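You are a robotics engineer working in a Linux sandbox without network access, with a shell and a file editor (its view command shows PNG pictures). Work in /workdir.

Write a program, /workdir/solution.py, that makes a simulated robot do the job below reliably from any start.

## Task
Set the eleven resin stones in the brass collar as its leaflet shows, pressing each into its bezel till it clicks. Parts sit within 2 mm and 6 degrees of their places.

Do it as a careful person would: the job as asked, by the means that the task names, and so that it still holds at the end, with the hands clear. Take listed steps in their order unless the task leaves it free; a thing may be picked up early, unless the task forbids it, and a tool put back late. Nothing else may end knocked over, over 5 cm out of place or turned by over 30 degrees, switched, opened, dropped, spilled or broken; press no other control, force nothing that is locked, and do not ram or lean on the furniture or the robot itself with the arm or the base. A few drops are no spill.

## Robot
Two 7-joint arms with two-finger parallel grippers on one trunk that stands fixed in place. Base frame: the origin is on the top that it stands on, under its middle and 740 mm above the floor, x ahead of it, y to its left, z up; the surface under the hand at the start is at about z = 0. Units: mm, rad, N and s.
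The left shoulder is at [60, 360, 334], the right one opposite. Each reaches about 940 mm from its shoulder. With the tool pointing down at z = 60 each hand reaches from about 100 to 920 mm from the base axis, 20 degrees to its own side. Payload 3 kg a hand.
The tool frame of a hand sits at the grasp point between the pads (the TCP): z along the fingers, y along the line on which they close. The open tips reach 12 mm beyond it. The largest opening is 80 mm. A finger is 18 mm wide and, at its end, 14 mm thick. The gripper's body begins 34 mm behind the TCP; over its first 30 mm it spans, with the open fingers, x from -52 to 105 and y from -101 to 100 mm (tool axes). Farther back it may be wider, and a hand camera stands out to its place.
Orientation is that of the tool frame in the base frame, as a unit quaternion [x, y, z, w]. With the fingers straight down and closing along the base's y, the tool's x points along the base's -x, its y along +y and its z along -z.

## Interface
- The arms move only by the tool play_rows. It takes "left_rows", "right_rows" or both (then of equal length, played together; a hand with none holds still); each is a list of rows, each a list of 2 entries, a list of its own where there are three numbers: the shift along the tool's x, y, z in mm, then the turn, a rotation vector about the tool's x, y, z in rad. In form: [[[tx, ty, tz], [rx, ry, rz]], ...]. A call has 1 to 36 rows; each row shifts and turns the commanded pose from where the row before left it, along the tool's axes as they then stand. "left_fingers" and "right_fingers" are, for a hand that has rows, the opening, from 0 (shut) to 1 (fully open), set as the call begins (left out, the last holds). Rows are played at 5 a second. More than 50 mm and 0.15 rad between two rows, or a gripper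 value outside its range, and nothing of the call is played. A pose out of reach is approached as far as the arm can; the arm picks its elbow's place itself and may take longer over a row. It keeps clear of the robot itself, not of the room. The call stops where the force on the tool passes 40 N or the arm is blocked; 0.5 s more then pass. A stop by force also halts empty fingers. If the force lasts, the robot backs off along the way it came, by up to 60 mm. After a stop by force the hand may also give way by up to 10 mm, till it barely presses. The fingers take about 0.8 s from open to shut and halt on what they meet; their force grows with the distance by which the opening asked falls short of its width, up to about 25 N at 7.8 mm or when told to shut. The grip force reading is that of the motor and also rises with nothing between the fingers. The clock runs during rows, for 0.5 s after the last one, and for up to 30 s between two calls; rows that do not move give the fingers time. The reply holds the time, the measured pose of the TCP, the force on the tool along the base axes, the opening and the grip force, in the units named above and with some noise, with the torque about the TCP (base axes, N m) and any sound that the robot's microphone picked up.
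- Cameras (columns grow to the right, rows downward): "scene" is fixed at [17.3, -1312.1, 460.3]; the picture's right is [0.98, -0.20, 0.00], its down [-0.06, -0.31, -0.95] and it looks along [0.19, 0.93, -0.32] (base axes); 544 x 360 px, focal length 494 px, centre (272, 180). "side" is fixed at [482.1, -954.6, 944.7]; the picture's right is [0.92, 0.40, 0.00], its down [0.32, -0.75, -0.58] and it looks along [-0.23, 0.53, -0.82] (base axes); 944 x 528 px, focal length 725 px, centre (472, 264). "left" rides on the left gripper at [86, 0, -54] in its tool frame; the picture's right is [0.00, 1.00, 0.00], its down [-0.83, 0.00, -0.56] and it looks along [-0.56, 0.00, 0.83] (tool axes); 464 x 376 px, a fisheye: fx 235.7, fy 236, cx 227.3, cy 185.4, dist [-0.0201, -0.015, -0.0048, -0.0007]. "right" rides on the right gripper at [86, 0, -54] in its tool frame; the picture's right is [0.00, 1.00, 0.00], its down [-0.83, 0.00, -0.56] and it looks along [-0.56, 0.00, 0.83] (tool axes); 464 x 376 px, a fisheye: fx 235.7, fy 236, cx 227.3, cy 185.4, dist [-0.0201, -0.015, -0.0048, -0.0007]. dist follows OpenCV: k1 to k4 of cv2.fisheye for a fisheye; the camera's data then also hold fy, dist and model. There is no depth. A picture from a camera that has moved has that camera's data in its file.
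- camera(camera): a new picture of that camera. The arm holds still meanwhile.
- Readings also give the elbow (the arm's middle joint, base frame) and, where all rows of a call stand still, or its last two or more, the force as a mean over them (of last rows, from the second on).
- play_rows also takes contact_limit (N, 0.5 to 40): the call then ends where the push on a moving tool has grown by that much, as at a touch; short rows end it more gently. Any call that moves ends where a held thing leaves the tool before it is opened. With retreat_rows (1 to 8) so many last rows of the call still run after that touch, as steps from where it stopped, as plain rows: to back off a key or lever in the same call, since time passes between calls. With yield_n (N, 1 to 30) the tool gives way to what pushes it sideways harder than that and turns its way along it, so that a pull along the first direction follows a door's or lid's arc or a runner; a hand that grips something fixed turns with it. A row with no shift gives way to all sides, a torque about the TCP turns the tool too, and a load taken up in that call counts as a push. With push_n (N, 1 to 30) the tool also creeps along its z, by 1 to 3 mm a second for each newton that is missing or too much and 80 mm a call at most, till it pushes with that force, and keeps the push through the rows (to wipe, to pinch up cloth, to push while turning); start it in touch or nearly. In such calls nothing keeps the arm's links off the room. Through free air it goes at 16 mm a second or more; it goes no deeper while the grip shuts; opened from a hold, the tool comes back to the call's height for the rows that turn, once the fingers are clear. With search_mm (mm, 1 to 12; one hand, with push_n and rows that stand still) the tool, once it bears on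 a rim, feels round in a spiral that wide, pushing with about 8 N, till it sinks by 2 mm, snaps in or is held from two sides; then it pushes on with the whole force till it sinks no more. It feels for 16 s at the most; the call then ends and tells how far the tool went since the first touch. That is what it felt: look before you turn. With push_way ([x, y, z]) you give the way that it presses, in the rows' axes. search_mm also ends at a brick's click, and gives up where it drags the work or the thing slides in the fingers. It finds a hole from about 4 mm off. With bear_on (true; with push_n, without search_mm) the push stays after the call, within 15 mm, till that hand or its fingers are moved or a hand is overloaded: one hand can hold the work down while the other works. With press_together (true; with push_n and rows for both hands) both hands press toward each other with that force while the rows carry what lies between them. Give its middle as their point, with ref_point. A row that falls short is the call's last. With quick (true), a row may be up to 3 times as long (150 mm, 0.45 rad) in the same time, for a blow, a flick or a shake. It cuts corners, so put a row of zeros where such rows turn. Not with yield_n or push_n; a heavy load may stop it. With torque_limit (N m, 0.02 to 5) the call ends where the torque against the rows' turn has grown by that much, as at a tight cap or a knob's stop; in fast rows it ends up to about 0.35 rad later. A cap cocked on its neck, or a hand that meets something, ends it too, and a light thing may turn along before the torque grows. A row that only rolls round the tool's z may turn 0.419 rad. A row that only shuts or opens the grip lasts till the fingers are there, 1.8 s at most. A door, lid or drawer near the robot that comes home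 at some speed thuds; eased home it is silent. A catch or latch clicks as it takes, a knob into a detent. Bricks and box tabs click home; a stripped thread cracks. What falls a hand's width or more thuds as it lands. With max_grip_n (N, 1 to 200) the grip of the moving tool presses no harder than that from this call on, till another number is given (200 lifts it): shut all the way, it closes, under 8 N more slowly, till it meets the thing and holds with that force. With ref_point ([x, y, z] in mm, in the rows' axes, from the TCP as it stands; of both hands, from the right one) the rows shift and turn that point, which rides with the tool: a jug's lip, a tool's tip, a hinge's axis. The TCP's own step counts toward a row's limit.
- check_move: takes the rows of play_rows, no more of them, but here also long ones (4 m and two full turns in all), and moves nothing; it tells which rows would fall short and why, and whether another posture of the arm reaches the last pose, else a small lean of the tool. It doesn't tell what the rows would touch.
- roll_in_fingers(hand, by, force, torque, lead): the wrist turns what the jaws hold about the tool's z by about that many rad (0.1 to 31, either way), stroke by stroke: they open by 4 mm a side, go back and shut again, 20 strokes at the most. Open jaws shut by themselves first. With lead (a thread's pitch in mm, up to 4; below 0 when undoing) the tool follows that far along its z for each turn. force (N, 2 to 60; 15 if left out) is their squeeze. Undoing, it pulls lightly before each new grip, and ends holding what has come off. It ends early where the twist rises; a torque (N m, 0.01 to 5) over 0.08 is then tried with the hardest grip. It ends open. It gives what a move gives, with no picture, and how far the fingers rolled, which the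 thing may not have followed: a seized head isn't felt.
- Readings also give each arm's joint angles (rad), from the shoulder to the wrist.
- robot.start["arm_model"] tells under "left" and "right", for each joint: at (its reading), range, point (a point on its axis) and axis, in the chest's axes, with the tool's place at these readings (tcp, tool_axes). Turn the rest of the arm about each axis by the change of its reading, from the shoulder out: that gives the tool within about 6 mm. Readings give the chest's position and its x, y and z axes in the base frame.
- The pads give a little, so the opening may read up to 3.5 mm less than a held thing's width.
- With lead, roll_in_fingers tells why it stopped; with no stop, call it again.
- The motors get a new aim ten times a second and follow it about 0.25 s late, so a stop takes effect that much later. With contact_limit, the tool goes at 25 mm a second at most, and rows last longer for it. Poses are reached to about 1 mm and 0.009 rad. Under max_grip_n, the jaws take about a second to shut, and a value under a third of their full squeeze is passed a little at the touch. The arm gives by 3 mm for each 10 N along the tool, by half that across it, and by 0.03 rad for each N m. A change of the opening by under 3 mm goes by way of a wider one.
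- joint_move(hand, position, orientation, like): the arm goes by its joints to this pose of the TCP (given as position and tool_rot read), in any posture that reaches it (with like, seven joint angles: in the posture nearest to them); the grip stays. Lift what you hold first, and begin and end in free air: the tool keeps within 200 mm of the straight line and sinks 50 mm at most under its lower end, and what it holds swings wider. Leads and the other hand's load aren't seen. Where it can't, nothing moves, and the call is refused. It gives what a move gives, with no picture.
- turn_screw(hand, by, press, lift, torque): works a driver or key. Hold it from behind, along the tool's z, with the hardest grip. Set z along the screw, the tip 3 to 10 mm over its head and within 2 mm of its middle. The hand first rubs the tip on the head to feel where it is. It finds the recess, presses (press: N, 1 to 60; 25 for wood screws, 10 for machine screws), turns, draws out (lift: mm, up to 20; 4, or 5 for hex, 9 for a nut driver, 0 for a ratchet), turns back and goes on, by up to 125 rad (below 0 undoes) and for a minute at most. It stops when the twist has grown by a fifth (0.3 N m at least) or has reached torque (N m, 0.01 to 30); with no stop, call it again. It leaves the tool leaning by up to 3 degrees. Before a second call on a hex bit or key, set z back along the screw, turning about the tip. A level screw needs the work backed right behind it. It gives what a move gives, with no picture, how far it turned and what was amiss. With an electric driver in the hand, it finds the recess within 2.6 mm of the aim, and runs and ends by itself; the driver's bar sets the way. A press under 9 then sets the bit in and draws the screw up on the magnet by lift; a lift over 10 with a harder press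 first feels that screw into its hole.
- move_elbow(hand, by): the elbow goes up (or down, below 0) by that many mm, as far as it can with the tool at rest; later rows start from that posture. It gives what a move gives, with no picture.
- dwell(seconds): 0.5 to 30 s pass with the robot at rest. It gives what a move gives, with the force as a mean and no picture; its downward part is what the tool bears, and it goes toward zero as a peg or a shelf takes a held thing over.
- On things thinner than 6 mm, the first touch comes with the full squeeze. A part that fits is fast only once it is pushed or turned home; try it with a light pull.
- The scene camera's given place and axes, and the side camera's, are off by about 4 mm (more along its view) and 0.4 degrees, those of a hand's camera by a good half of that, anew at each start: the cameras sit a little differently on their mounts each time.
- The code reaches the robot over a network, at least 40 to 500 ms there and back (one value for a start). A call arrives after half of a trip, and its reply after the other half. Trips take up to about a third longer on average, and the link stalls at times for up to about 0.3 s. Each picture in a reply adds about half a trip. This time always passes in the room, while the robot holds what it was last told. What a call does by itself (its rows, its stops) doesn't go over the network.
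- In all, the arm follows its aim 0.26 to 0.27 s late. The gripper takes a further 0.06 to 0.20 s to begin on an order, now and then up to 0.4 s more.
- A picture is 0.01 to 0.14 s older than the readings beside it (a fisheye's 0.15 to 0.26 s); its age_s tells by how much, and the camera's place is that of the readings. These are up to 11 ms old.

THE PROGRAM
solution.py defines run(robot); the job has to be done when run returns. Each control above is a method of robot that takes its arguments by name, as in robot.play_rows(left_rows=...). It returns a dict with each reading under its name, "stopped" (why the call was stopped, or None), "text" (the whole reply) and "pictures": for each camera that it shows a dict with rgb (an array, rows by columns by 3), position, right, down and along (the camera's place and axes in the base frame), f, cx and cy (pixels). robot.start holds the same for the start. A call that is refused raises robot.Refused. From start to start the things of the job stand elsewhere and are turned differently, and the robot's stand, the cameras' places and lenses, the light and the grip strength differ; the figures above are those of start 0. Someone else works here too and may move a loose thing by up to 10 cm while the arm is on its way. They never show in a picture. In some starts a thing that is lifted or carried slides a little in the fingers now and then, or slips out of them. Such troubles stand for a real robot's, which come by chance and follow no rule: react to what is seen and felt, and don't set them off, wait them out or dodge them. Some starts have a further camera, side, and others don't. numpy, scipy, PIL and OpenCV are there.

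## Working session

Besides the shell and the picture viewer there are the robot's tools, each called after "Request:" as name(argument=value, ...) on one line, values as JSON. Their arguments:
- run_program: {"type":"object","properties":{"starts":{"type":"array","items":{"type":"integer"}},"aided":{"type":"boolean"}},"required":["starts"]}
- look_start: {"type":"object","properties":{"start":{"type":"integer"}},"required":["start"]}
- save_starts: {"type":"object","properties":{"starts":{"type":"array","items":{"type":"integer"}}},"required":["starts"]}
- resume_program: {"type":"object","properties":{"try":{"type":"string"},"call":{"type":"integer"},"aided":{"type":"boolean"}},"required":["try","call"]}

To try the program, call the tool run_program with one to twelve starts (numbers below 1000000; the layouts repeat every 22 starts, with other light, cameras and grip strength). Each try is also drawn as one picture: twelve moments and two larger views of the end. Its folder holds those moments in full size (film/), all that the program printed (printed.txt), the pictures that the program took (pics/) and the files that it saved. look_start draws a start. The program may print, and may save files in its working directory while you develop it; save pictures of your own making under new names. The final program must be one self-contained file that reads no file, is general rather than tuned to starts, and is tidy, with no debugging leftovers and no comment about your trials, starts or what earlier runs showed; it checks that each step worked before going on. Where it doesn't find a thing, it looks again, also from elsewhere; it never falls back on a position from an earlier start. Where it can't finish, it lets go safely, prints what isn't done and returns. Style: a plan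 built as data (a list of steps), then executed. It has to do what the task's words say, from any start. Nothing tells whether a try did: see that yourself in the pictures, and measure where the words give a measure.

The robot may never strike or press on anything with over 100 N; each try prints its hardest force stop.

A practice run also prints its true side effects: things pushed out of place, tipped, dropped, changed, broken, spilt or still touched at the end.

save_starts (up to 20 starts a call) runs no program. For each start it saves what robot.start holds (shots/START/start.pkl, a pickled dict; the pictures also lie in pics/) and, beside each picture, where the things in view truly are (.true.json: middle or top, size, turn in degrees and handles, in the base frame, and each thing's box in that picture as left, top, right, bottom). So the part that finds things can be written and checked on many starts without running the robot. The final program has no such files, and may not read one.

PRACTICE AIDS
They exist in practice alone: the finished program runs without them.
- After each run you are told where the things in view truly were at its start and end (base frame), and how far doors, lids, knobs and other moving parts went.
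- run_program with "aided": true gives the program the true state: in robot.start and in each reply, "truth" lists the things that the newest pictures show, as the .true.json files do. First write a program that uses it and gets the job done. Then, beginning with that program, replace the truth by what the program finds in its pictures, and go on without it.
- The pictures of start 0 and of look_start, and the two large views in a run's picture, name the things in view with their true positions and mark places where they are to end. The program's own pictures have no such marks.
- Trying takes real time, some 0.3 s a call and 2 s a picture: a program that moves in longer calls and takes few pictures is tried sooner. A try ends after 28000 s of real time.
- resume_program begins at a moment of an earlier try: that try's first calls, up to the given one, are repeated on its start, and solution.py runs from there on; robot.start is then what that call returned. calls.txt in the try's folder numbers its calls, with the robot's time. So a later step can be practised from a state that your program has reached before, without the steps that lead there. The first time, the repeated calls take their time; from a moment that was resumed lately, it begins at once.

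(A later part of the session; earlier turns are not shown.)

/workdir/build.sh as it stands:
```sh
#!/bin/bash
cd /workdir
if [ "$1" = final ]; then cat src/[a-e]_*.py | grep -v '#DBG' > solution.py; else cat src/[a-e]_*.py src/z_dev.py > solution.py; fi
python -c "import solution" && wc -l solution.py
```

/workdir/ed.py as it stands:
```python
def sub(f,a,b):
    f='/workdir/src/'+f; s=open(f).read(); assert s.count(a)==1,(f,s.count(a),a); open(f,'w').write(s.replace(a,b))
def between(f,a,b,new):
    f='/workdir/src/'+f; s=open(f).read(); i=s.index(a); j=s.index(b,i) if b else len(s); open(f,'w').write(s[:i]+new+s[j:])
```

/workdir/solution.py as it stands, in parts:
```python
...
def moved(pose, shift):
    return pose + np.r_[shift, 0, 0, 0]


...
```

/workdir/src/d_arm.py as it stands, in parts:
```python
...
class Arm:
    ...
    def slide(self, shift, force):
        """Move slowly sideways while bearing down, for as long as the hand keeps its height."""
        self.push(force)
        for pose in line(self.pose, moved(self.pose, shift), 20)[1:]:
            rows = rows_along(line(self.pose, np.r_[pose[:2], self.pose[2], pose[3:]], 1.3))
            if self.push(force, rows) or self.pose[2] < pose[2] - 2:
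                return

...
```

Request:
run_program(starts=[55,65], aided=true)

```text
start 55: the program ran to its end; ended at 1389 s after 820 calls; force stops 1, the hardest at 40 N; side effects: none; picture: runs/034_start55/film.png
truly, at the start (base frame, mm): oval teal stone middle [336.0, -634.0, 6.0], turned -40.0 degrees; square orange stone middle [298.0, -160.0, 6.0], turned -37.0 degrees; square orange stone middle [308.0, -546.0, 6.0], turned -94.0 degrees; oval purple stone middle [265.0, -569.0, 6.0], turned -66.0 degrees; oval purple stone middle [288.0, -218.0, 6.0], turned -125.0 degrees; round red stone middle [209.0, -528.0, 6.0], turned -96.0 degrees; round red stone middle [411.0, -148.0, 6.0], turned -105.0 degrees; round blue stone middle [340.0, -209.0, 6.0], turned -65.0 degrees; round blue stone middle [136.0, -546.0, 6.0], turned -81.0 degrees; six-sided green stone middle [413.0, -192.0, 6.0], turned -71.0 degrees; six-sided green stone middle [160.0, -215.0, 6.0], turned -52.0 degrees; brass collar middle [358.0, -390.0, 23.0], turned -90.0 degrees; collar leaflet middle [592.0, -382.0, 133.0], turned -89.0 degrees; loom leaflet middle [614.0, 205.0, 133.0], turned -90.0 degrees; blue thread spool middle [475.0, 90.0, 18.0], turned -90.0 degrees; clasp tin middle [290.0, -785.0, 9.0], turned -90.0 degrees
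truly, at the end (base frame, mm): oval teal stone middle [300.0, -389.0, 30.0], turned -90.0 degrees; square orange stone middle [311.0, -426.0, 29.0], turned -180.0 degrees; square orange stone middle [310.0, -353.0, 29.0], turned -90.0 degrees; oval purple stone middle [265.0, -569.0, 6.0], turned -66.0 degrees; oval purple stone middle [288.0, -218.0, 6.0], turned -125.0 degrees; round red stone middle [209.0, -528.0, 6.0], turned -96.0 degrees; round red stone middle [411.0, -148.0, 6.0], turned -105.0 degrees; round blue stone middle [268.0, -368.0, 30.0], turned -95.0 degrees; round blue stone middle [268.0, -411.0, 30.0], turned -21.0 degrees; six-sided green stone middle [258.0, -389.0, 29.0], turned -25.0 degrees; six-sided green stone middle [381.0, -555.0, 6.0], turned -151.0 degrees; brass collar middle [357.0, -389.0, 23.0], turned -90.0 degrees; comb bar middle [365.0, -50.0, 10.0], turned -90.0 degrees; collar leaflet middle [592.0, -382.0, 133.0], turned -89.0 degrees; loom cheek middle [264.0, -14.0, 26.0], turned -86.0 degrees; warp roller middle [373.0, 10.0, 12.0], turned -90.0 degrees
exp the green stone does not come within reach
exp the green stone does not come within reach
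set the left green stone: the fingers shut to 0 mm on the green stone
set the left green stone: the green stone does not come within reach
set the left green stone: the fingers shut to 0 mm on the green stone
FAILED set the left green stone
exp the fingers shut to 0 mm on the green stone
exp the fingers shut to 0 mm on the green stone
exp the fingers shut to 0 mm on the green stone
set the right green stone: the fingers shut to 0 mm on the green stone
set the right green stone: the fingers shut to 0 mm on the green stone
set the right green stone: the fingers shut to 0 mm on the green stone
FAILED set the right green stone

start 65: the program ran to its end; ended at 1482 s after 1173 calls; force stops 0; side effects: stone on the floor; picture: runs/034_start65/film.png
truly, at the start (base frame, mm): oval teal stone middle [416.0, -574.0, 6.0], turned -56.0 degrees; square orange stone middle [278.0, -201.0, 6.0], turned -108.0 degrees; square orange stone middle [292.0, -556.0, 6.0], turned -158.0 degrees; oval purple stone middle [302.0, -596.0, 6.0], turned -16.0 degrees; oval purple stone middle [340.0, -248.0, 6.0], turned -168.0 degrees; round red stone middle [217.0, -550.0, 6.0], turned -115.0 degrees; round red stone middle [245.0, -133.0, 6.0], turned -104.0 degrees; round blue stone middle [357.0, -202.0, 6.0], turned -105.0 degrees; round blue stone middle [335.0, -640.0, 6.0], turned -117.0 degrees; six-sided green stone middle [439.0, -200.0, 6.0], turned -101.0 degrees; six-sided green stone middle [292.0, -114.0, 6.0], turned -55.0 degrees; collar leaflet middle [595.0, -411.0, 133.0], turned -94.0 degrees; brass collar middle [358.0, -390.0, 23.0], turned -90.0 degrees; blue thread spool middle [475.0, 90.0, 18.0], turned -90.0 degrees; comb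 bar middle [365.0, -50.0, 10.0], turned -90.0 degrees; warp roller middle [373.0, 10.0, 12.0], turned -90.0 degrees
truly, at the end (base frame, mm): oval teal stone middle [302.0, -389.0, 30.0], turned -90.0 degrees; square orange stone middle [312.0, -352.0, 29.0], turned -90.0 degrees; square orange stone middle [312.0, -425.0, 29.0], turned 180.0 degrees; oval purple stone middle [302.0, -596.0, 6.0], turned -16.0 degrees; oval purple stone middle [340.0, -248.0, 6.0], turned -168.0 degrees; round red stone middle [217.0, -550.0, 6.0], turned -115.0 degrees; round red stone middle [245.0, -133.0, 6.0], turned -104.0 degrees; round blue stone middle [-263.0, 36.0, -730.0], turned -145.0 degrees; round blue stone middle [270.0, -367.0, 30.0], turned -45.0 degrees; six-sided green stone middle [291.0, -454.0, 29.0], turned -28.0 degrees; six-sided green stone middle [291.0, -324.0, 29.0], turned -91.0 degrees; brass collar middle [359.0, -389.0, 23.0], turned -90.0 degrees; collar leaflet middle [595.0, -411.0, 133.0], turned -94.0 degrees; loom leaflet middle [614.0, 205.0, 133.0], turned -90.0 degrees; clasp tin middle [290.0, -785.0, 9.0], turned -90.0 degrees; teal bead vial middle [230.0, -785.0, 23.0], turned -90.0 degrees
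set the left blue stone: stopped in row 14 (right hand): the held thing left the tool; the commanded pose is now the measured one
look round: stones not in sight: blue
set the right blue stone: no blue stone is in sight
look round: stones not in sight: blue
set the right blue stone: no blue stone is in sight
look round: stones not in sight: blue
set the right blue stone: no blue stone is in sight
look round: stones not in sight: blue
FAILED set the right blue stone
look round: stones not in sight: blue
exp stopped in row 4 (right hand): the held thing left the tool; the commanded pose is now the measured one
look round: stones not in sight: blue
exp the fingers shut to 0 mm on the green stone
look round: stones not in sight: blue
set the left green stone: the fingers shut to 0 mm on the green stone
look round: stones not in sight: blue
look round: stones not in sight: blue
exp the green stone is not where it was
look round: stones not in sight: blue
exp the green stone is not where it was
look round: stones not in sight: blue
set the right green stone: stopped in row 4 (right hand): the held thing left the tool; the commanded pose is now the measured one
look round: stones not in sight: blue
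set the right green stone: the fingers shut to 0 mm on the green stone
look round: stones not in sight: blue
```

```bash
cd /workdir && grep -n -B6 -A16 "held thing left" runs/034_start65/log.txt | head -40 | cut -c1-210; echo; grep -n -m1 -A150 "DROPPED" runs/034_start55/log.txt | grep -v "picture\|rows=1 \|saw" | cut -c1-190 | head -70
```

```text
199-  #156 rows=2 t208 [ 360.6 -201.4   34.3   26.6   25.     0.1] F[ 0.8  0.2 -0.7] g28.8 q3 0.2 
200-  #157 rows=2 t209 [ 361.1 -199.2   34.6   26.6   25.     0.1] F[ 0.3 -0.5  0. ] g28.8 q3 0.2 
201-  #158 rows=9 contact_limit=5 t212 [ 355.9 -202.2   18.8   26.1   24.7   -0.2] F[ 0.5 -0.1  0.4] g28.8 q3 0.2 
202-  #159 rows=2 t213 [ 355.7 -203.1   19.7   26.6   25.3   -0.3] F[-1.5  0.4 -0.7] g28.8 q3 0.2 
203-  #160 rows=4 fingers=0.0 t215 [ 355.7 -203.1   19.7   26.6   25.5   -0.3] F[ 0. -0. -0.] g19.3 q3 0.2 
204-  #161 rows=6 t216 [ 375.  -192.1   67.4   26.6   25.5   -0.3] F[ 0.2 -0.4 -0.5] g19.3 q3 0.2 
205:  #163 rows=16 t220 [ 299.4 -372.8   73.9    0.5   24.8    0.3] F[ 0.   0.  -0.2] g0.0 q3 -0.1 stopped in row 14 (right hand): the held thing left the tool; the commanded pose is now the measured one
206:SETBACK stopped in row 14 (right hand): the held thing left the tool; the commanded pose is now the measured one
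207-  #164 rows=4 fingers=0.05 t222 [ 299.5 -372.7   73.7    0.6   24.8    0.4] F[ 0.   0.2 -0.1] g4.1 q3 -0.1 
208-  #166 rows=10 t225 [ 364.1 -561.2  205.     0.1   25.2    0.1] F[ 0.3 -0.6  0.6] g4.1 q3 -0.3 heard: thud, thud
209-  #167 rows=1 t226 [ 364.2 -561.   205.     0.1   25.2    0.1] F[0.  0.2 0. ] g4.1 q3 -0.3 
210-  #168 picture 24
211-saw ['pu[ 299.9 -597. ]76/1.00', 're[ 214.8 -550.6]1/1.00', 'bl[ 333.9 -641. ]-2/1.00', 'gr[ 361.  -557.1]58/1.00'] of 7
212-  #170 rows=8 t228 [ 355.1 -390.2  205.5    0.2   25.     0.2] F[-0.3  0.8 -0.1] g4.1 q3 -0.1 
213-  #171 rows=1 t229 [ 355.1 -390.3  205.4    0.2   25.     0.2] F[-0.1  0.1  0.5] g4.1 q3 -0.1 
214-  #172 picture 25
215-saw ['pu[ 338.2 -248.7]98/1.00', 'pu[ 300.1 -596.7]79/1.00', 'gr[ 361.5 -556.6]-3/1.00', 're[ 215.3 -550.7]-14/0.94'] of 7
216-  #174 rows=8 t232 [ 365.8 -218.   205.6    0.    25.    -0.1] F[0.2 1.  0. ] g4.1 q3 0.2 
217-  #175 rows=1 t233 [ 365.8 -218.   205.7    0.1   25.    -0.1] F[-0.1 -0.   0.1] g4.1 q3 0.2 
218-  #176 picture 26
219-saw ['pu[ 338.3 -249.4]103/1.00', 're[ 244.  -133.5]-6/1.00', 'gr[ 290.3 -114.6]34/1.00'] of 7
220-  #178 rows=7 t236 [ 426.  -131.   146.5    0.1   25.    -0.1] F[ 0.4  0.5 -0.3] g4.1 q3 0.2 
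221-  #179 rows=1 t236 [ 426.  -131.   146.6    0.1   25.    -0.1] F[-0.2  0.2  0.1] g4.1 q3 0.2 
222-  #180 picture 27
--
544-look green [ 270.7 -391.1   26.7] minus truth [-2.3 -0.1  0.7] -0.92 0.65 lie 0 tilt 13
545-WAY Grip(turn=np.float64(-90.0), pitch=30, lean=0.0, play=2.0, height=6.5, lowest=0.0, least_margin=1)
546-  #477 rows=2 t556 [ 271.  -390.5   63.   -47.2   30.     0. ] F[-0.4 -0.3  0.6] g25.1 q3 -0.0 
547-  #478 rows=9 contact_limit=5 t559 [ 270.8 -392.3   48.5  -46.7   30.     0. ] F[ 0.4  0.7 -0.2] g25.1 q3 -0.0 
548-  #479 rows=2 t560 [ 270.2 -391.2   47.3  -46.7   30.     0. ] F[-1.1  0.1 -0.3] g25.1 q3 -0.0 
549-  #480 rows=4 fingers=0.0 t561 [ 271.1 -391.4   48.9  -46.7   29.8    0.1] F[ 0.1 -1.1  4.4] g17.4 q3 -0.0 
550:  #481 rows=4 t562 [ 271.2 -391.4   52.9  -46.7   30.     0. ] F[-0.3 -0.7  1.3] g0.1 q3 -0.0 stopped in row 4 (right hand): the held thing left the tool; the commanded pose is now the measured one
551:SETBACK stopped in row 4 (right hand): the held thing left the tool; the commanded pose is now the measured one
552-  #482 rows=4 fingers=0.05 t564 [ 271.3 -391.5   53.   -46.7   30.     0. ] F[-0.1 -0.1  0.5] g4.0 q3 -0.0 
553-  #483 rows=3 t565 [ 271.2 -392.5   66.1  -46.7   30.     0. ] F[ 0.7 -0.1 -0.1] g4.0 q3 -0.0 
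554-  #485 rows=17 t570 [ 364.8 -559.7  207.     0.    25.1   -0.1] F[ 0.1 -0.4  0.5] g4.0 q3 -0.1 
555-  #486 rows=1 t570 [ 364.8 -559.6  206.9    0.    25.1   -0.1] F[0.2 0.1 0. ] g4.0 q3 -0.1 
556-  #487 picture 95
557-saw ['pu[ 300.  -596.7]74/1.00', 're[ 214.9 -550.4]1/1.00', 'gr[ 361.2 -556.6]-2/1.00', 'gr[ 267.1 -394.9]44/0.90'] of 6
558-  #489 rows=8 t573 [ 355.1 -389.7  206.8    0.1   25.     0. ] F[0.  0.8 0.1] g4.0 q3 0.1 

268:DROPPED -27 0
269-  #208 rows=4 fingers=0.05 t287 [ 272.6 -390.3   73.7    0.1   24.8    0. ] F[ 0.1 -0.1 -0.2] g3.9 q3 -0.1 
270-  #210 rows=17 t291 [ 367.3 -559.5  204.9    0.1   24.8    0. ] F[ 0.1 -0.5  0.2] g3.9 q3 -0.3 
274-  #214 rows=8 t295 [ 358.2 -390.6  207.    -0.    25.2    0.1] F[-0.   0.6 -0.2] g3.9 q3 -0.1 
278-  #218 rows=8 t299 [ 366.9 -220.2  204.5    0.1   25.2    0.1] F[0.1 0.6 0.1] g3.9 q3 0.2 
282-  #222 rows=10 t304 [ 296.4 -393.4   97.7   -8.5   25.    -0.4] F[-0.3 -0.7 -0.4] g3.9 q3 -0.1 
286-look green [ 275.  -391.1   26.7] minus truth [ 1.  -0.1  0.7] 0.64 0.94
287-  #225 rows=4 fingers=1.0 t316 [ 296.7 -394.    97.4   -8.5   25.    -0.4] F[ 0.1 -0.  -0.1] g79.8 q3 -0.1 
288-  #227 rows=15 fingers=1.0 t320 [ 326.8 -389.2   73.    81.5   30.    -0.2] F[-0.1  0.   0.1] g79.8 q3 0.0 
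292-look green [ 274.1 -390.1   26.7] minus truth [0.1 0.9 0.7] 0.34 0.85
293-WAY Drag(offset=array([50.2, -9.1, 26.9, 81.8, 30. ,  0. ]), shift=array([-32.,   0.,   0.]), height=np.float64(12.0), lean=1.0)
294-  #230 rows=2 t323 [ 324.9 -391.5   65.8   82.    30.1    0.2] F[0.2 0.2 0.8] g79.8 q3 0.0 
295-  #231 rows=11 contact_limit=3 t326 [ 324.8 -399.2   57.3   81.9   30.    -0.2] F[-0.7  0.3  0.1] g79.8 q3 0.0 
296-  #232 rows=21 contact_limit=2 t328 [ 324.7 -399.    53.5   81.9   30.    -0.2] F[-0.5  0.6  0.6] g79.8 q3 0.0 stopped in row 10 (right hand): the force on the tool changed by as much as
297-  #233 rows=4 push_n=6.0 t330 [ 324.4 -398.8   53.1   82.    30.     0.1] F[ 0.5 -0.5  5.4] g79.6 q3 0.0 
298-  #234 rows=13 push_n=6.0 t333 [ 310.2 -398.5   52.8   82.    30.    -0. ] F[ 3.2 -0.6  7.1] g79.8 q3 0.0 
299-  #235 rows=14 push_n=6.0 t336 [ 290.5 -398.8   50.3   81.4   30.     0.1] F[ 1.  -1.   3.6] g79.9 q3 -0.0 
300-  #236 rows=3 t338 [ 290.8 -390.3   65.5   81.4   30.    -0. ] F[0.4 0.4 0.1] g80.1 q3 0.0 
301-  #238 rows=17 t342 [ 273.6 -395.2   91.    -9.3   34.9    0.2] F[ 1.5 -0.1 -0.3] g80.1 q3 -0.1 
305-look green [ 259.8 -390.5   26.7] minus truth [ 0.8 -0.5  1.7] 0.32 1.00 lie 0 tilt 11
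306-  #242 rows=13 fingers=1.0 t356 [ 311.8 -390.8   73.3  -78.4   30.    -0.3] F[-0.   0.1 -0.3] g80.1 q3 -0.1 
310-look green [ 259.7 -391.1   26.7] minus truth [ 0.7 -1.1  1.7] 0.08 0.67 lie 0 tilt 11
311-WAY Drag(offset=array([ 49.7,  11.8,  26.9, -78.7,  30. ,   0. ]), shift=array([-15.5,   4.1,   0. ]), height=np.float64(12.0), lean=1.0)
312-  #245 rows=2 t359 [ 311.1 -385.2   66.   -79.    29.9    0.2] F[-0.3 -1.1  0. ] g80.1 q3 -0.1 
313-  #246 rows=11 contact_limit=3 t362 [ 308.8 -378.9   56.8  -78.3   30.    -0.2] F[ 0.  -0.5  0.2] g80.1 q3 -0.1 
314-  #247 rows=20 contact_limit=2 t365 [ 309.2 -379.4   52.7  -78.4   30.    -0.3] F[-0.4 -0.1  0.6] g80.1 q3 -0.1 stopped in row 11 (right hand): the force on the tool changed by as much a
315-  #248 rows=4 push_n=6.0 t366 [ 309.4 -379.9   52.1  -78.7   30.1    0. ] F[ 1.8 -0.9  3.7] g79.7 q3 -0.1 
316-  #249 rows=13 push_n=6.0 t370 [ 293.9 -375.    51.5  -78.8   30.2   -0.2] F[0.8 0.2 4.1] g79.7 q3 -0.1 
317-  #250 rows=3 t371 [ 294.9 -383.1   65.8  -78.8   30.1   -0.1] F[0.  0.4 0.4] g79.9 q3 -0.1 
318-  #252 rows=13 t374 [ 275.4 -391.8   90.4   -8.3   34.9    0.1] F[-0.3 -0.1  0.2] g79.9 q3 -0.1 
322-look green [ 260.4 -391.2   26.7] minus truth [ 1.4 -0.2  1.7] -0.76 1.00 lie 0 tilt 9
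323-  #256 rows=13 fingers=1.0 t388 [ 313.5 -394.2   74.1   71.2   35.    -0.1] F[0.1 0.2 0.1] g79.9 q3 0.0 
327-look green [ 260.1 -390.8   26.7] minus truth [1.1 0.2 1.7] 1.87 0.92 lie 0 tilt 9
328-WAY Drag(offset=array([ 48.1, -16.9,  27. ,  71.2,  35. ,   0. ]), shift=array([-30.9,  -8.3,   0. ]), height=np.float64(12.0), lean=1.0)
329-  #259 rows=2 t390 [ 310.4 -399.9   65.5   71.2   35.    -0.1] F[ 0.3  0.6 -0.2] g79.9 q3 0.0 
330-  #260 rows=11 contact_limit=3 t393 [ 308.1 -407.5   57.9   71.2   35.    -0.1] F[-0.1 -0.8  0.4] g79.9 q3 0.0 
331-  #261 rows=22 contact_limit=2 t396 [ 308.8 -407.7   51.3   71.2   35.1    0.4] F[ 0.2 -0.3  0.8] g79.9 q3 0.0 stopped in row 14 (right hand): the force on the tool changed by as much as
332-  #262 rows=4 push_n=6.0 t398 [ 309.  -407.5   50.7   71.3   35.1    0.7] F[ 0.4 -0.6  5.1] g79.9 q3 0.0 
333-  #263 rows=13 push_n=6.0 t401 [ 292.5 -412.4   48.2   71.1   35.1    0.3] F[-0.6 -0.3 -0.4] g79.9 q3 -0.0 
334-  #264 rows=3 t402 [ 297.5 -399.9   66.    71.2   35.1    0.4] F[-0.4  0.6 -0.2] g79.9 q3 0.0 
335-  #266 rows=14 t406 [ 259.4 -405.6   91.2  -12.8   34.9   -0.2] F[-0.   0.2  0.2] g79.9 q3 -0.1 
339-look green [ 258.4 -391.4   26.7] minus truth [ 0.4 -0.4  3.7] -0.87 1.00
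340-  #270 rows=6 fingers=1.0 t421 [ 255.7 -444.2   73.6  -14.3   30.1    0.4] F[ 0.3 -0.4 -0.1] g79.9 q3 -0.2 
344-look green [ 258.  -392.    26.7] minus truth [ 0.  -1.   3.7] -0.33 0.67
345-WAY Drag(offset=array([-14.1, -49. ,  26.9, -14. ,  30. ,   0. ]), shift=array([-15.5,   4.1,   0. ]), height=np.float64(12.0), lean=1.0)
346-  #273 rows=2 t423 [ 250.8 -442.5   65.9  -14.2   30.    -0.1] F[-0.1 -0.2  0.5] g79.9 q3 -0.2 
347-  #274 rows=11 contact_limit=3 t426 [ 243.8 -440.5   57.1  -13.8   30.    -0.1] F[ 0.3  0.2 -0.1] g79.9 q3 -0.2 
348-  #275 rows=21 contact_limit=2 t430 [ 243.2 -440.6   50.1  -13.8   30.    -0.1] F[-0.7 -0.2 -0.6] g79.9 q3 -0.2 stopped in row 17 (right hand): the force on the tool changed by as much a
349-  #276 rows=4 push_n=6.0 t432 [ 243.5 -440.7   49.7  -13.7   30.     0.4] F[-0.4 -0.2  4.6] g79.9 q3 -0.2 
350-  #277 rows=13 push_n=6.0 t435 [ 227.5 -436.7   41.7  -13.8   30.    -0.1] F[-0.5  0.7  0.6] g79.9 q3 -0.2 
351-  #278 rows=4 t436 [ 240.5 -440.5   66.4  -13.8   30.    -0.1] F[ 0.2 -0.2 -0.4] g79.9 q3 -0.2 
352-  #280 rows=7 t438 [ 274.7 -392.5   90.5   -9.1   35.2   -0. ] F[0.  0.4 0.5] g79.9 q3 -0.1 
356-look green [ 258.7 -391.2   26.7] minus truth [ 0.7 -0.2  3.7] 0.09 1.00
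357-  #284 rows=7 fingers=1.0 t450 [ 255.9 -338.5   73.    16.3   32.3   -0.2] F[ 0.2  0.4 -0.5] g79.9 q3 0.1 
361-look green [ 258.4 -391.    26.7] minus truth [ 0.4 -0.   3.7] -1.49 1.00
362-WAY Drag(offset=array([-15.2,  48.7,  27. ,  16.1,  32.5,   0. ]), shift=array([-15.5,   4.1,   0. ]), height=np.float64(12.0), lean=1.0)
363-  #287 rows=2 t453 [ 250.7 -340.3   66.5   16.3   32.3   -0.2] F[ 0.3  0.3 -0.8] g79.9 q3 0.1 
364-  #288 rows=12 contact_limit=3 t456 [ 243.2 -342.2   56.4   15.9   32.6    0.5] F[ 0.7 -0.1 -0.3] g79.9 q3 0.1 
365-  #289 rows=19 contact_limit=2 t459 [ 243.4 -342.2   49.9   15.9   32.8   -0.1] F[ 0.1 -0.2  1. ] g79.9 q3 0.1 stopped in row 16 (right hand): the force on the tool changed by as much as
366-  #290 rows=4 push_n=6.0 t461 [ 243.9 -342.    49.5   15.8   32.6   -0.4] F[-0.5  0.1  4.6] g79.8 q3 0.1 
367-  #291 rows=13 push_n=6.0 t464 [ 227.5 -338.9   44.2   15.8   32.7   -0. ] F[0.  0.5 0.7] g79.9 q3 0.1 
368-  #292 rows=4 t465 [ 241.2 -334.5   65.9   15.8   32.7   -0. ] F[ 0.1 -0.1 -0.8] g79.9 q3 0.1 
369-  #294 rows=7 t468 [ 274.  -391.6   91.    -8.4   35.1   -0.1] F[ 0.2 -0.3  0.2] g79.9 q3 -0.1 
373-look green [ 258.5 -390.9   26.7] minus truth [0.5 0.1 3.7] -0.46 1.00
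374-  #298 rows=8 fingers=1.0 t480 [ 299.5 -359.    74.6  -38.9   32.6    0.2] F[ 0.1  0.2 -0.1] g79.9 q3 -0.1 
378-look green [ 258.7 -390.5   26.7] minus truth [0.7 0.5 3.7] -0.78 0.94
379-WAY Drag(offset=array([ 31.1,  40.4,  27. , -38.9,  32.5,   0. ]), shift=array([-16.,   0.,   0.]), height=np.float64(12.0), lean=1.0)
380-  #301 rows=2 t483 [ 295.9 -354.8   66.1  -38.8   32.3   -0.2] F[-0.7 -0.6  0. ] g79.9 q3 -0.1 
381-  #302 rows=11 contact_limit=3 t486 [ 289.9 -348.9   56.8  -38.9   32.6    0.2] F[-0.3 -0.3 -0.2] g79.9 q3 -0.0 
382-  #303 rows=2 t487 [ 289.7 -349.8   56.8  -38.7   32.3   -0.2] F[-0.5 -0.4  0.1] g79.9 q3 -0.0 
```

```bash
cd /workdir && python - <<'EOF'
import glob,re,numpy as np
for d in sorted(glob.glob('runs/02[3-9]_*')+glob.glob('runs/03[014]_*')):
    try: L=open(d+'/log.txt').read().split('\n')
    except OSError: continue
    H=[];T=[];S=[]
    for i,l in enumerate(L):
        if l.startswith('held'):
            v=np.array(re.search(r'\[(.*?)\]',l).group(1).split(),float); H.append(round(v[0],1))
        if l.startswith('touch'):
            v=np.array(re.search(r'\[(.*?)\]',l).group(1).split(),float); T.append(round(v[2],1))
        if l.startswith('SETBACK') and ('left the tool' in l or 'slipped' in l): S.append(i)
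    print(d[5:],'n',len(H),'slid',[h for h in H if abs(h)>1.8],'touch z',(min(T),max(T)) if T else '', 'slips',len(S))
EOF
```

```text
023_start28 n 2 slid [] touch z  slips 0
024_start25 n 0 slid [] touch z  slips 1
024_start28 n 11 slid [np.float64(-1.9), np.float64(2.0)] touch z (np.float64(0.0), np.float64(1.6)) slips 0
024_start30 n 2 slid [] touch z (np.float64(0.6), np.float64(1.2)) slips 0
024_start34 n 12 slid [np.float64(2.2), np.float64(2.0), np.float64(4.2)] touch z (np.float64(0.1), np.float64(6.3)) slips 0
024_start37 n 11 slid [] touch z (np.float64(0.2), np.float64(2.2)) slips 0
024_start42 n 11 slid [np.float64(-2.7), np.float64(2.9), np.float64(-1.9)] touch z (np.float64(0.2), np.float64(2.7)) slips 0
025_start30 n 9 slid [np.float64(2.2)] touch z (np.float64(0.3), np.float64(2.2)) slips 0
025_start42 n 10 slid [np.float64(-2.2), np.float64(2.2), np.float64(2.4), np.float64(-2.8), np.float64(-2.5)] touch z (np.float64(0.3), np.float64(3.2)) slips 1
026_start28 n 0 slid [] touch z  slips 0
027_start28 n 0 slid [] touch z  slips 1
027_start41 n 0 slid [] touch z  slips 1
028_start30 n 0 slid [] touch z  slips 0
028_start34 n 0 slid [] touch z  slips 0
029_start25 n 11 slid [np.float64(-3.6), np.float64(2.2), np.float64(-2.7)] touch z (np.float64(-0.0), np.float64(3.5)) slips 1
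029_start41 n 11 slid [] touch z (np.float64(-0.1), np.float64(2.3)) slips 1
029_start43 n 12 slid [np.float64(2.5), np.float64(2.1), np.float64(-2.3), np.float64(-2.3)] touch z (np.float64(0.2), np.float64(4.5)) slips 1
029_start44 n 11 slid [np.float64(-2.2), np.float64(-2.0)] touch z (np.float64(0.3), np.float64(2.2)) slips 0
029_start45 n 11 slid [np.float64(2.6), np.float64(-2.2), np.float64(2.0)] touch z (np.float64(0.2), np.float64(2.7)) slips 0
029_start46 n 11 slid [np.float64(-1.9)] touch z (np.float64(0.0), np.float64(2.2)) slips 0
029_start47 n 11 slid [np.float64(2.5)] touch z (np.float64(-0.0), np.float64(5.1)) slips 0
029_start48 n 11 slid [np.float64(2.2), np.float64(1.9), np.float64(-2.5)] touch z (np.float64(0.0), np.float64(3.3)) slips 0
030_start49 n 11 slid [] touch z (np.float64(0.2), np.float64(3.0)) slips 0
030_start50 n 11 slid [np.float64(2.6)] touch z (np.float64(0.0), np.float64(2.3)) slips 0
030_start51 n 11 slid [np.float64(2.2)] touch z (np.float64(0.4), np.float64(2.9)) slips 1
030_start52 n 1 slid [] touch z (np.float64(0.1), np.float64(0.1)) slips 0
031_start52 n 11 slid [np.float64(2.0)] touch z (np.float64(-0.3), np.float64(2.8)) slips 0
031_start53 n 11 slid [np.float64(2.0)] touch z (np.float64(-0.5), np.float64(2.2)) slips 3
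031_start54 n 11 slid [np.float64(2.7), np.float64(2.8), np.float64(2.2), np.float64(-1.9), np.float64(2.1)] touch z (np.float64(0.1), np.float64(4.1)) slips 3
031_start55 n 10 slid [np.float64(2.0)] touch z (np.float64(-0.1), np.float64(1.4)) slips 0
031_start56 n 11 slid [np.float64(3.6), np.float64(2.3)] touch z (np.float64(-0.8), np.float64(3.3)) slips 0
031_start57 n 10 slid [np.float64(1.9)] touch z (np.float64(-0.1), np.float64(1.4)) slips 1
034_start55 n 5 slid [] touch z (np.float64(0.0), np.float64(2.6)) slips 0
034_start65 n 6 slid [] touch z (np.float64(-0.0), np.float64(2.1)) slips 3
```

```bash
cd /workdir && grep -n -i "passed\|40 N\|force on the tool" runs/034_start55/log.txt | grep -v "changed by as much" | cut -c1-260; grep -n "F\[" runs/034_start55/log.txt | python -c "
import sys,re,numpy as np
for l in sys.stdin:
    f=np.array(re.search(r'F\[(.*?)\]',l).group(1).split(),float)
    if np.linalg.norm(f)>17: print(l[:220].rstrip())"; grep -n -i "force" runs/034_start55/printed.txt | head
```

```text
893:  #733 rows=14 push_n=6.0 t1276 [ 281.3 -393.9   43.1  -97.6   34.8   -0.3] F[-1.5 -0.6  0.7] g79.4 q3 -0.2 stopped in row 14 (right hand): the force on the tool passed its limit at 40 N (the readings are from after the stop); the command
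```

```bash
cd /workdir && sed -n 880,897p runs/034_start55/log.txt | cut -c1-200
```

```text
saw ['re[ 209.2 -529.6]3/0.88'] of 6
look green [ 262.  -388.7   26.7] minus truth [ 1.  -0.7  1.7] -0.48 0.98 lie 0 tilt 10
  #725 rows=15 fingers=1.0 t1259 [ 311.6 -409.8   73.5  -98.4   34.8    0.2] F[0.1 0.1 0.1] g79.7 q3 -0.2 
  #726 rows=1 t1260 [ 311.6 -409.8   73.6  -98.2   34.7    0.2] F[ 0.  -0.  -0.3] g79.7 q3 -0.2 
  #727 picture 115
saw [] of 6
look green [ 262.1 -388.9   26.7] minus truth [ 1.1 -0.9  1.7] -0.33 0.75 lie 0 tilt 10
WAY Drag(offset=array([ 50.6,  -6.7,  27. , -98.1,  35. ,   0. ]), shift=array([-32.,   0.,   0.]), height=np.float64(12.0), lean=1.0)
  #728 rows=2 t1261 [ 311.1 -403.7   66.   -98.3   35.2    0.1] F[-0.2 -0.3  0.3] g79.7 q3 -0.2 
  #729 rows=12 contact_limit=3 t1264 [ 312.3 -395.6   57.3  -97.8   35.2    0.2] F[ 0.1 -0.1 -0.4] g79.7 q3 -0.2 
  #730 rows=21 contact_limit=2 t1268 [ 312.5 -395.3   51.8  -97.6   35.3   -0.1] F[ 0.1 -0.4  0.3] g79.7 q3 -0.2 stopped in row 13 (right hand): the force on the tool changed by as much as was asked; 
  #731 rows=4 push_n=6.0 t1269 [ 312.8 -395.2   50.9  -97.6   34.7   -0.4] F[ 0.1 -0.6  5.2] g79.7 q3 -0.2 
  #732 rows=13 push_n=6.0 t1272 [ 297.8 -395.1   50.9  -97.8   34.7   -0.2] F[3.1 0.6 6. ] g78.8 q3 -0.2 
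  #733 rows=14 push_n=6.0 t1276 [ 281.3 -393.9   43.1  -97.6   34.8   -0.3] F[-1.5 -0.6  0.7] g79.4 q3 -0.2 stopped in row 14 (right hand): the force on the tool passed its limit at 40 N (the readings
  #734 rows=4 t1277 [ 280.  -409.7   66.4  -97.7   34.8   -0.4] F[-0.3 -0.7  0.5] g79.4 q3 -0.2 
  #736 rows=15 t1281 [ 261.9 -394.6   90.9   -9.6   34.8   -0.1] F[-0.2  0.1 -0.1] g79.4 q3 -0.1 
  #737 rows=1 t1282 [ 261.8 -394.6   90.9   -9.7   34.8   -0.2] F[ 0.1 -0.1 -0.1] g79.4 q3 -0.1 
  #738 picture 116
```

```bash
cd /workdir && python - <<'EOF'
from ed import *
sub('d_arm.py','moved(self.pose, shift), 20)[1:]','moved(self.pose, shift), 11)[1:]')
EOF
./build.sh final; awk 'length>110{print FILENAME": "FNR": "length}' solution.py; python -m pyflakes solution.py 2>&1 | head; ./build.sh
```

```text
1605 solution.py
solution.py: 567: 113
solution.py: 1015: 118
solution.py: 1129: 111
solution.py: 1172: 118
solution.py: 1338: 114
solution.py: 1462: 111
solution.py: 1565: 114
python3.13: No module named pyflakes
1668 solution.py
```

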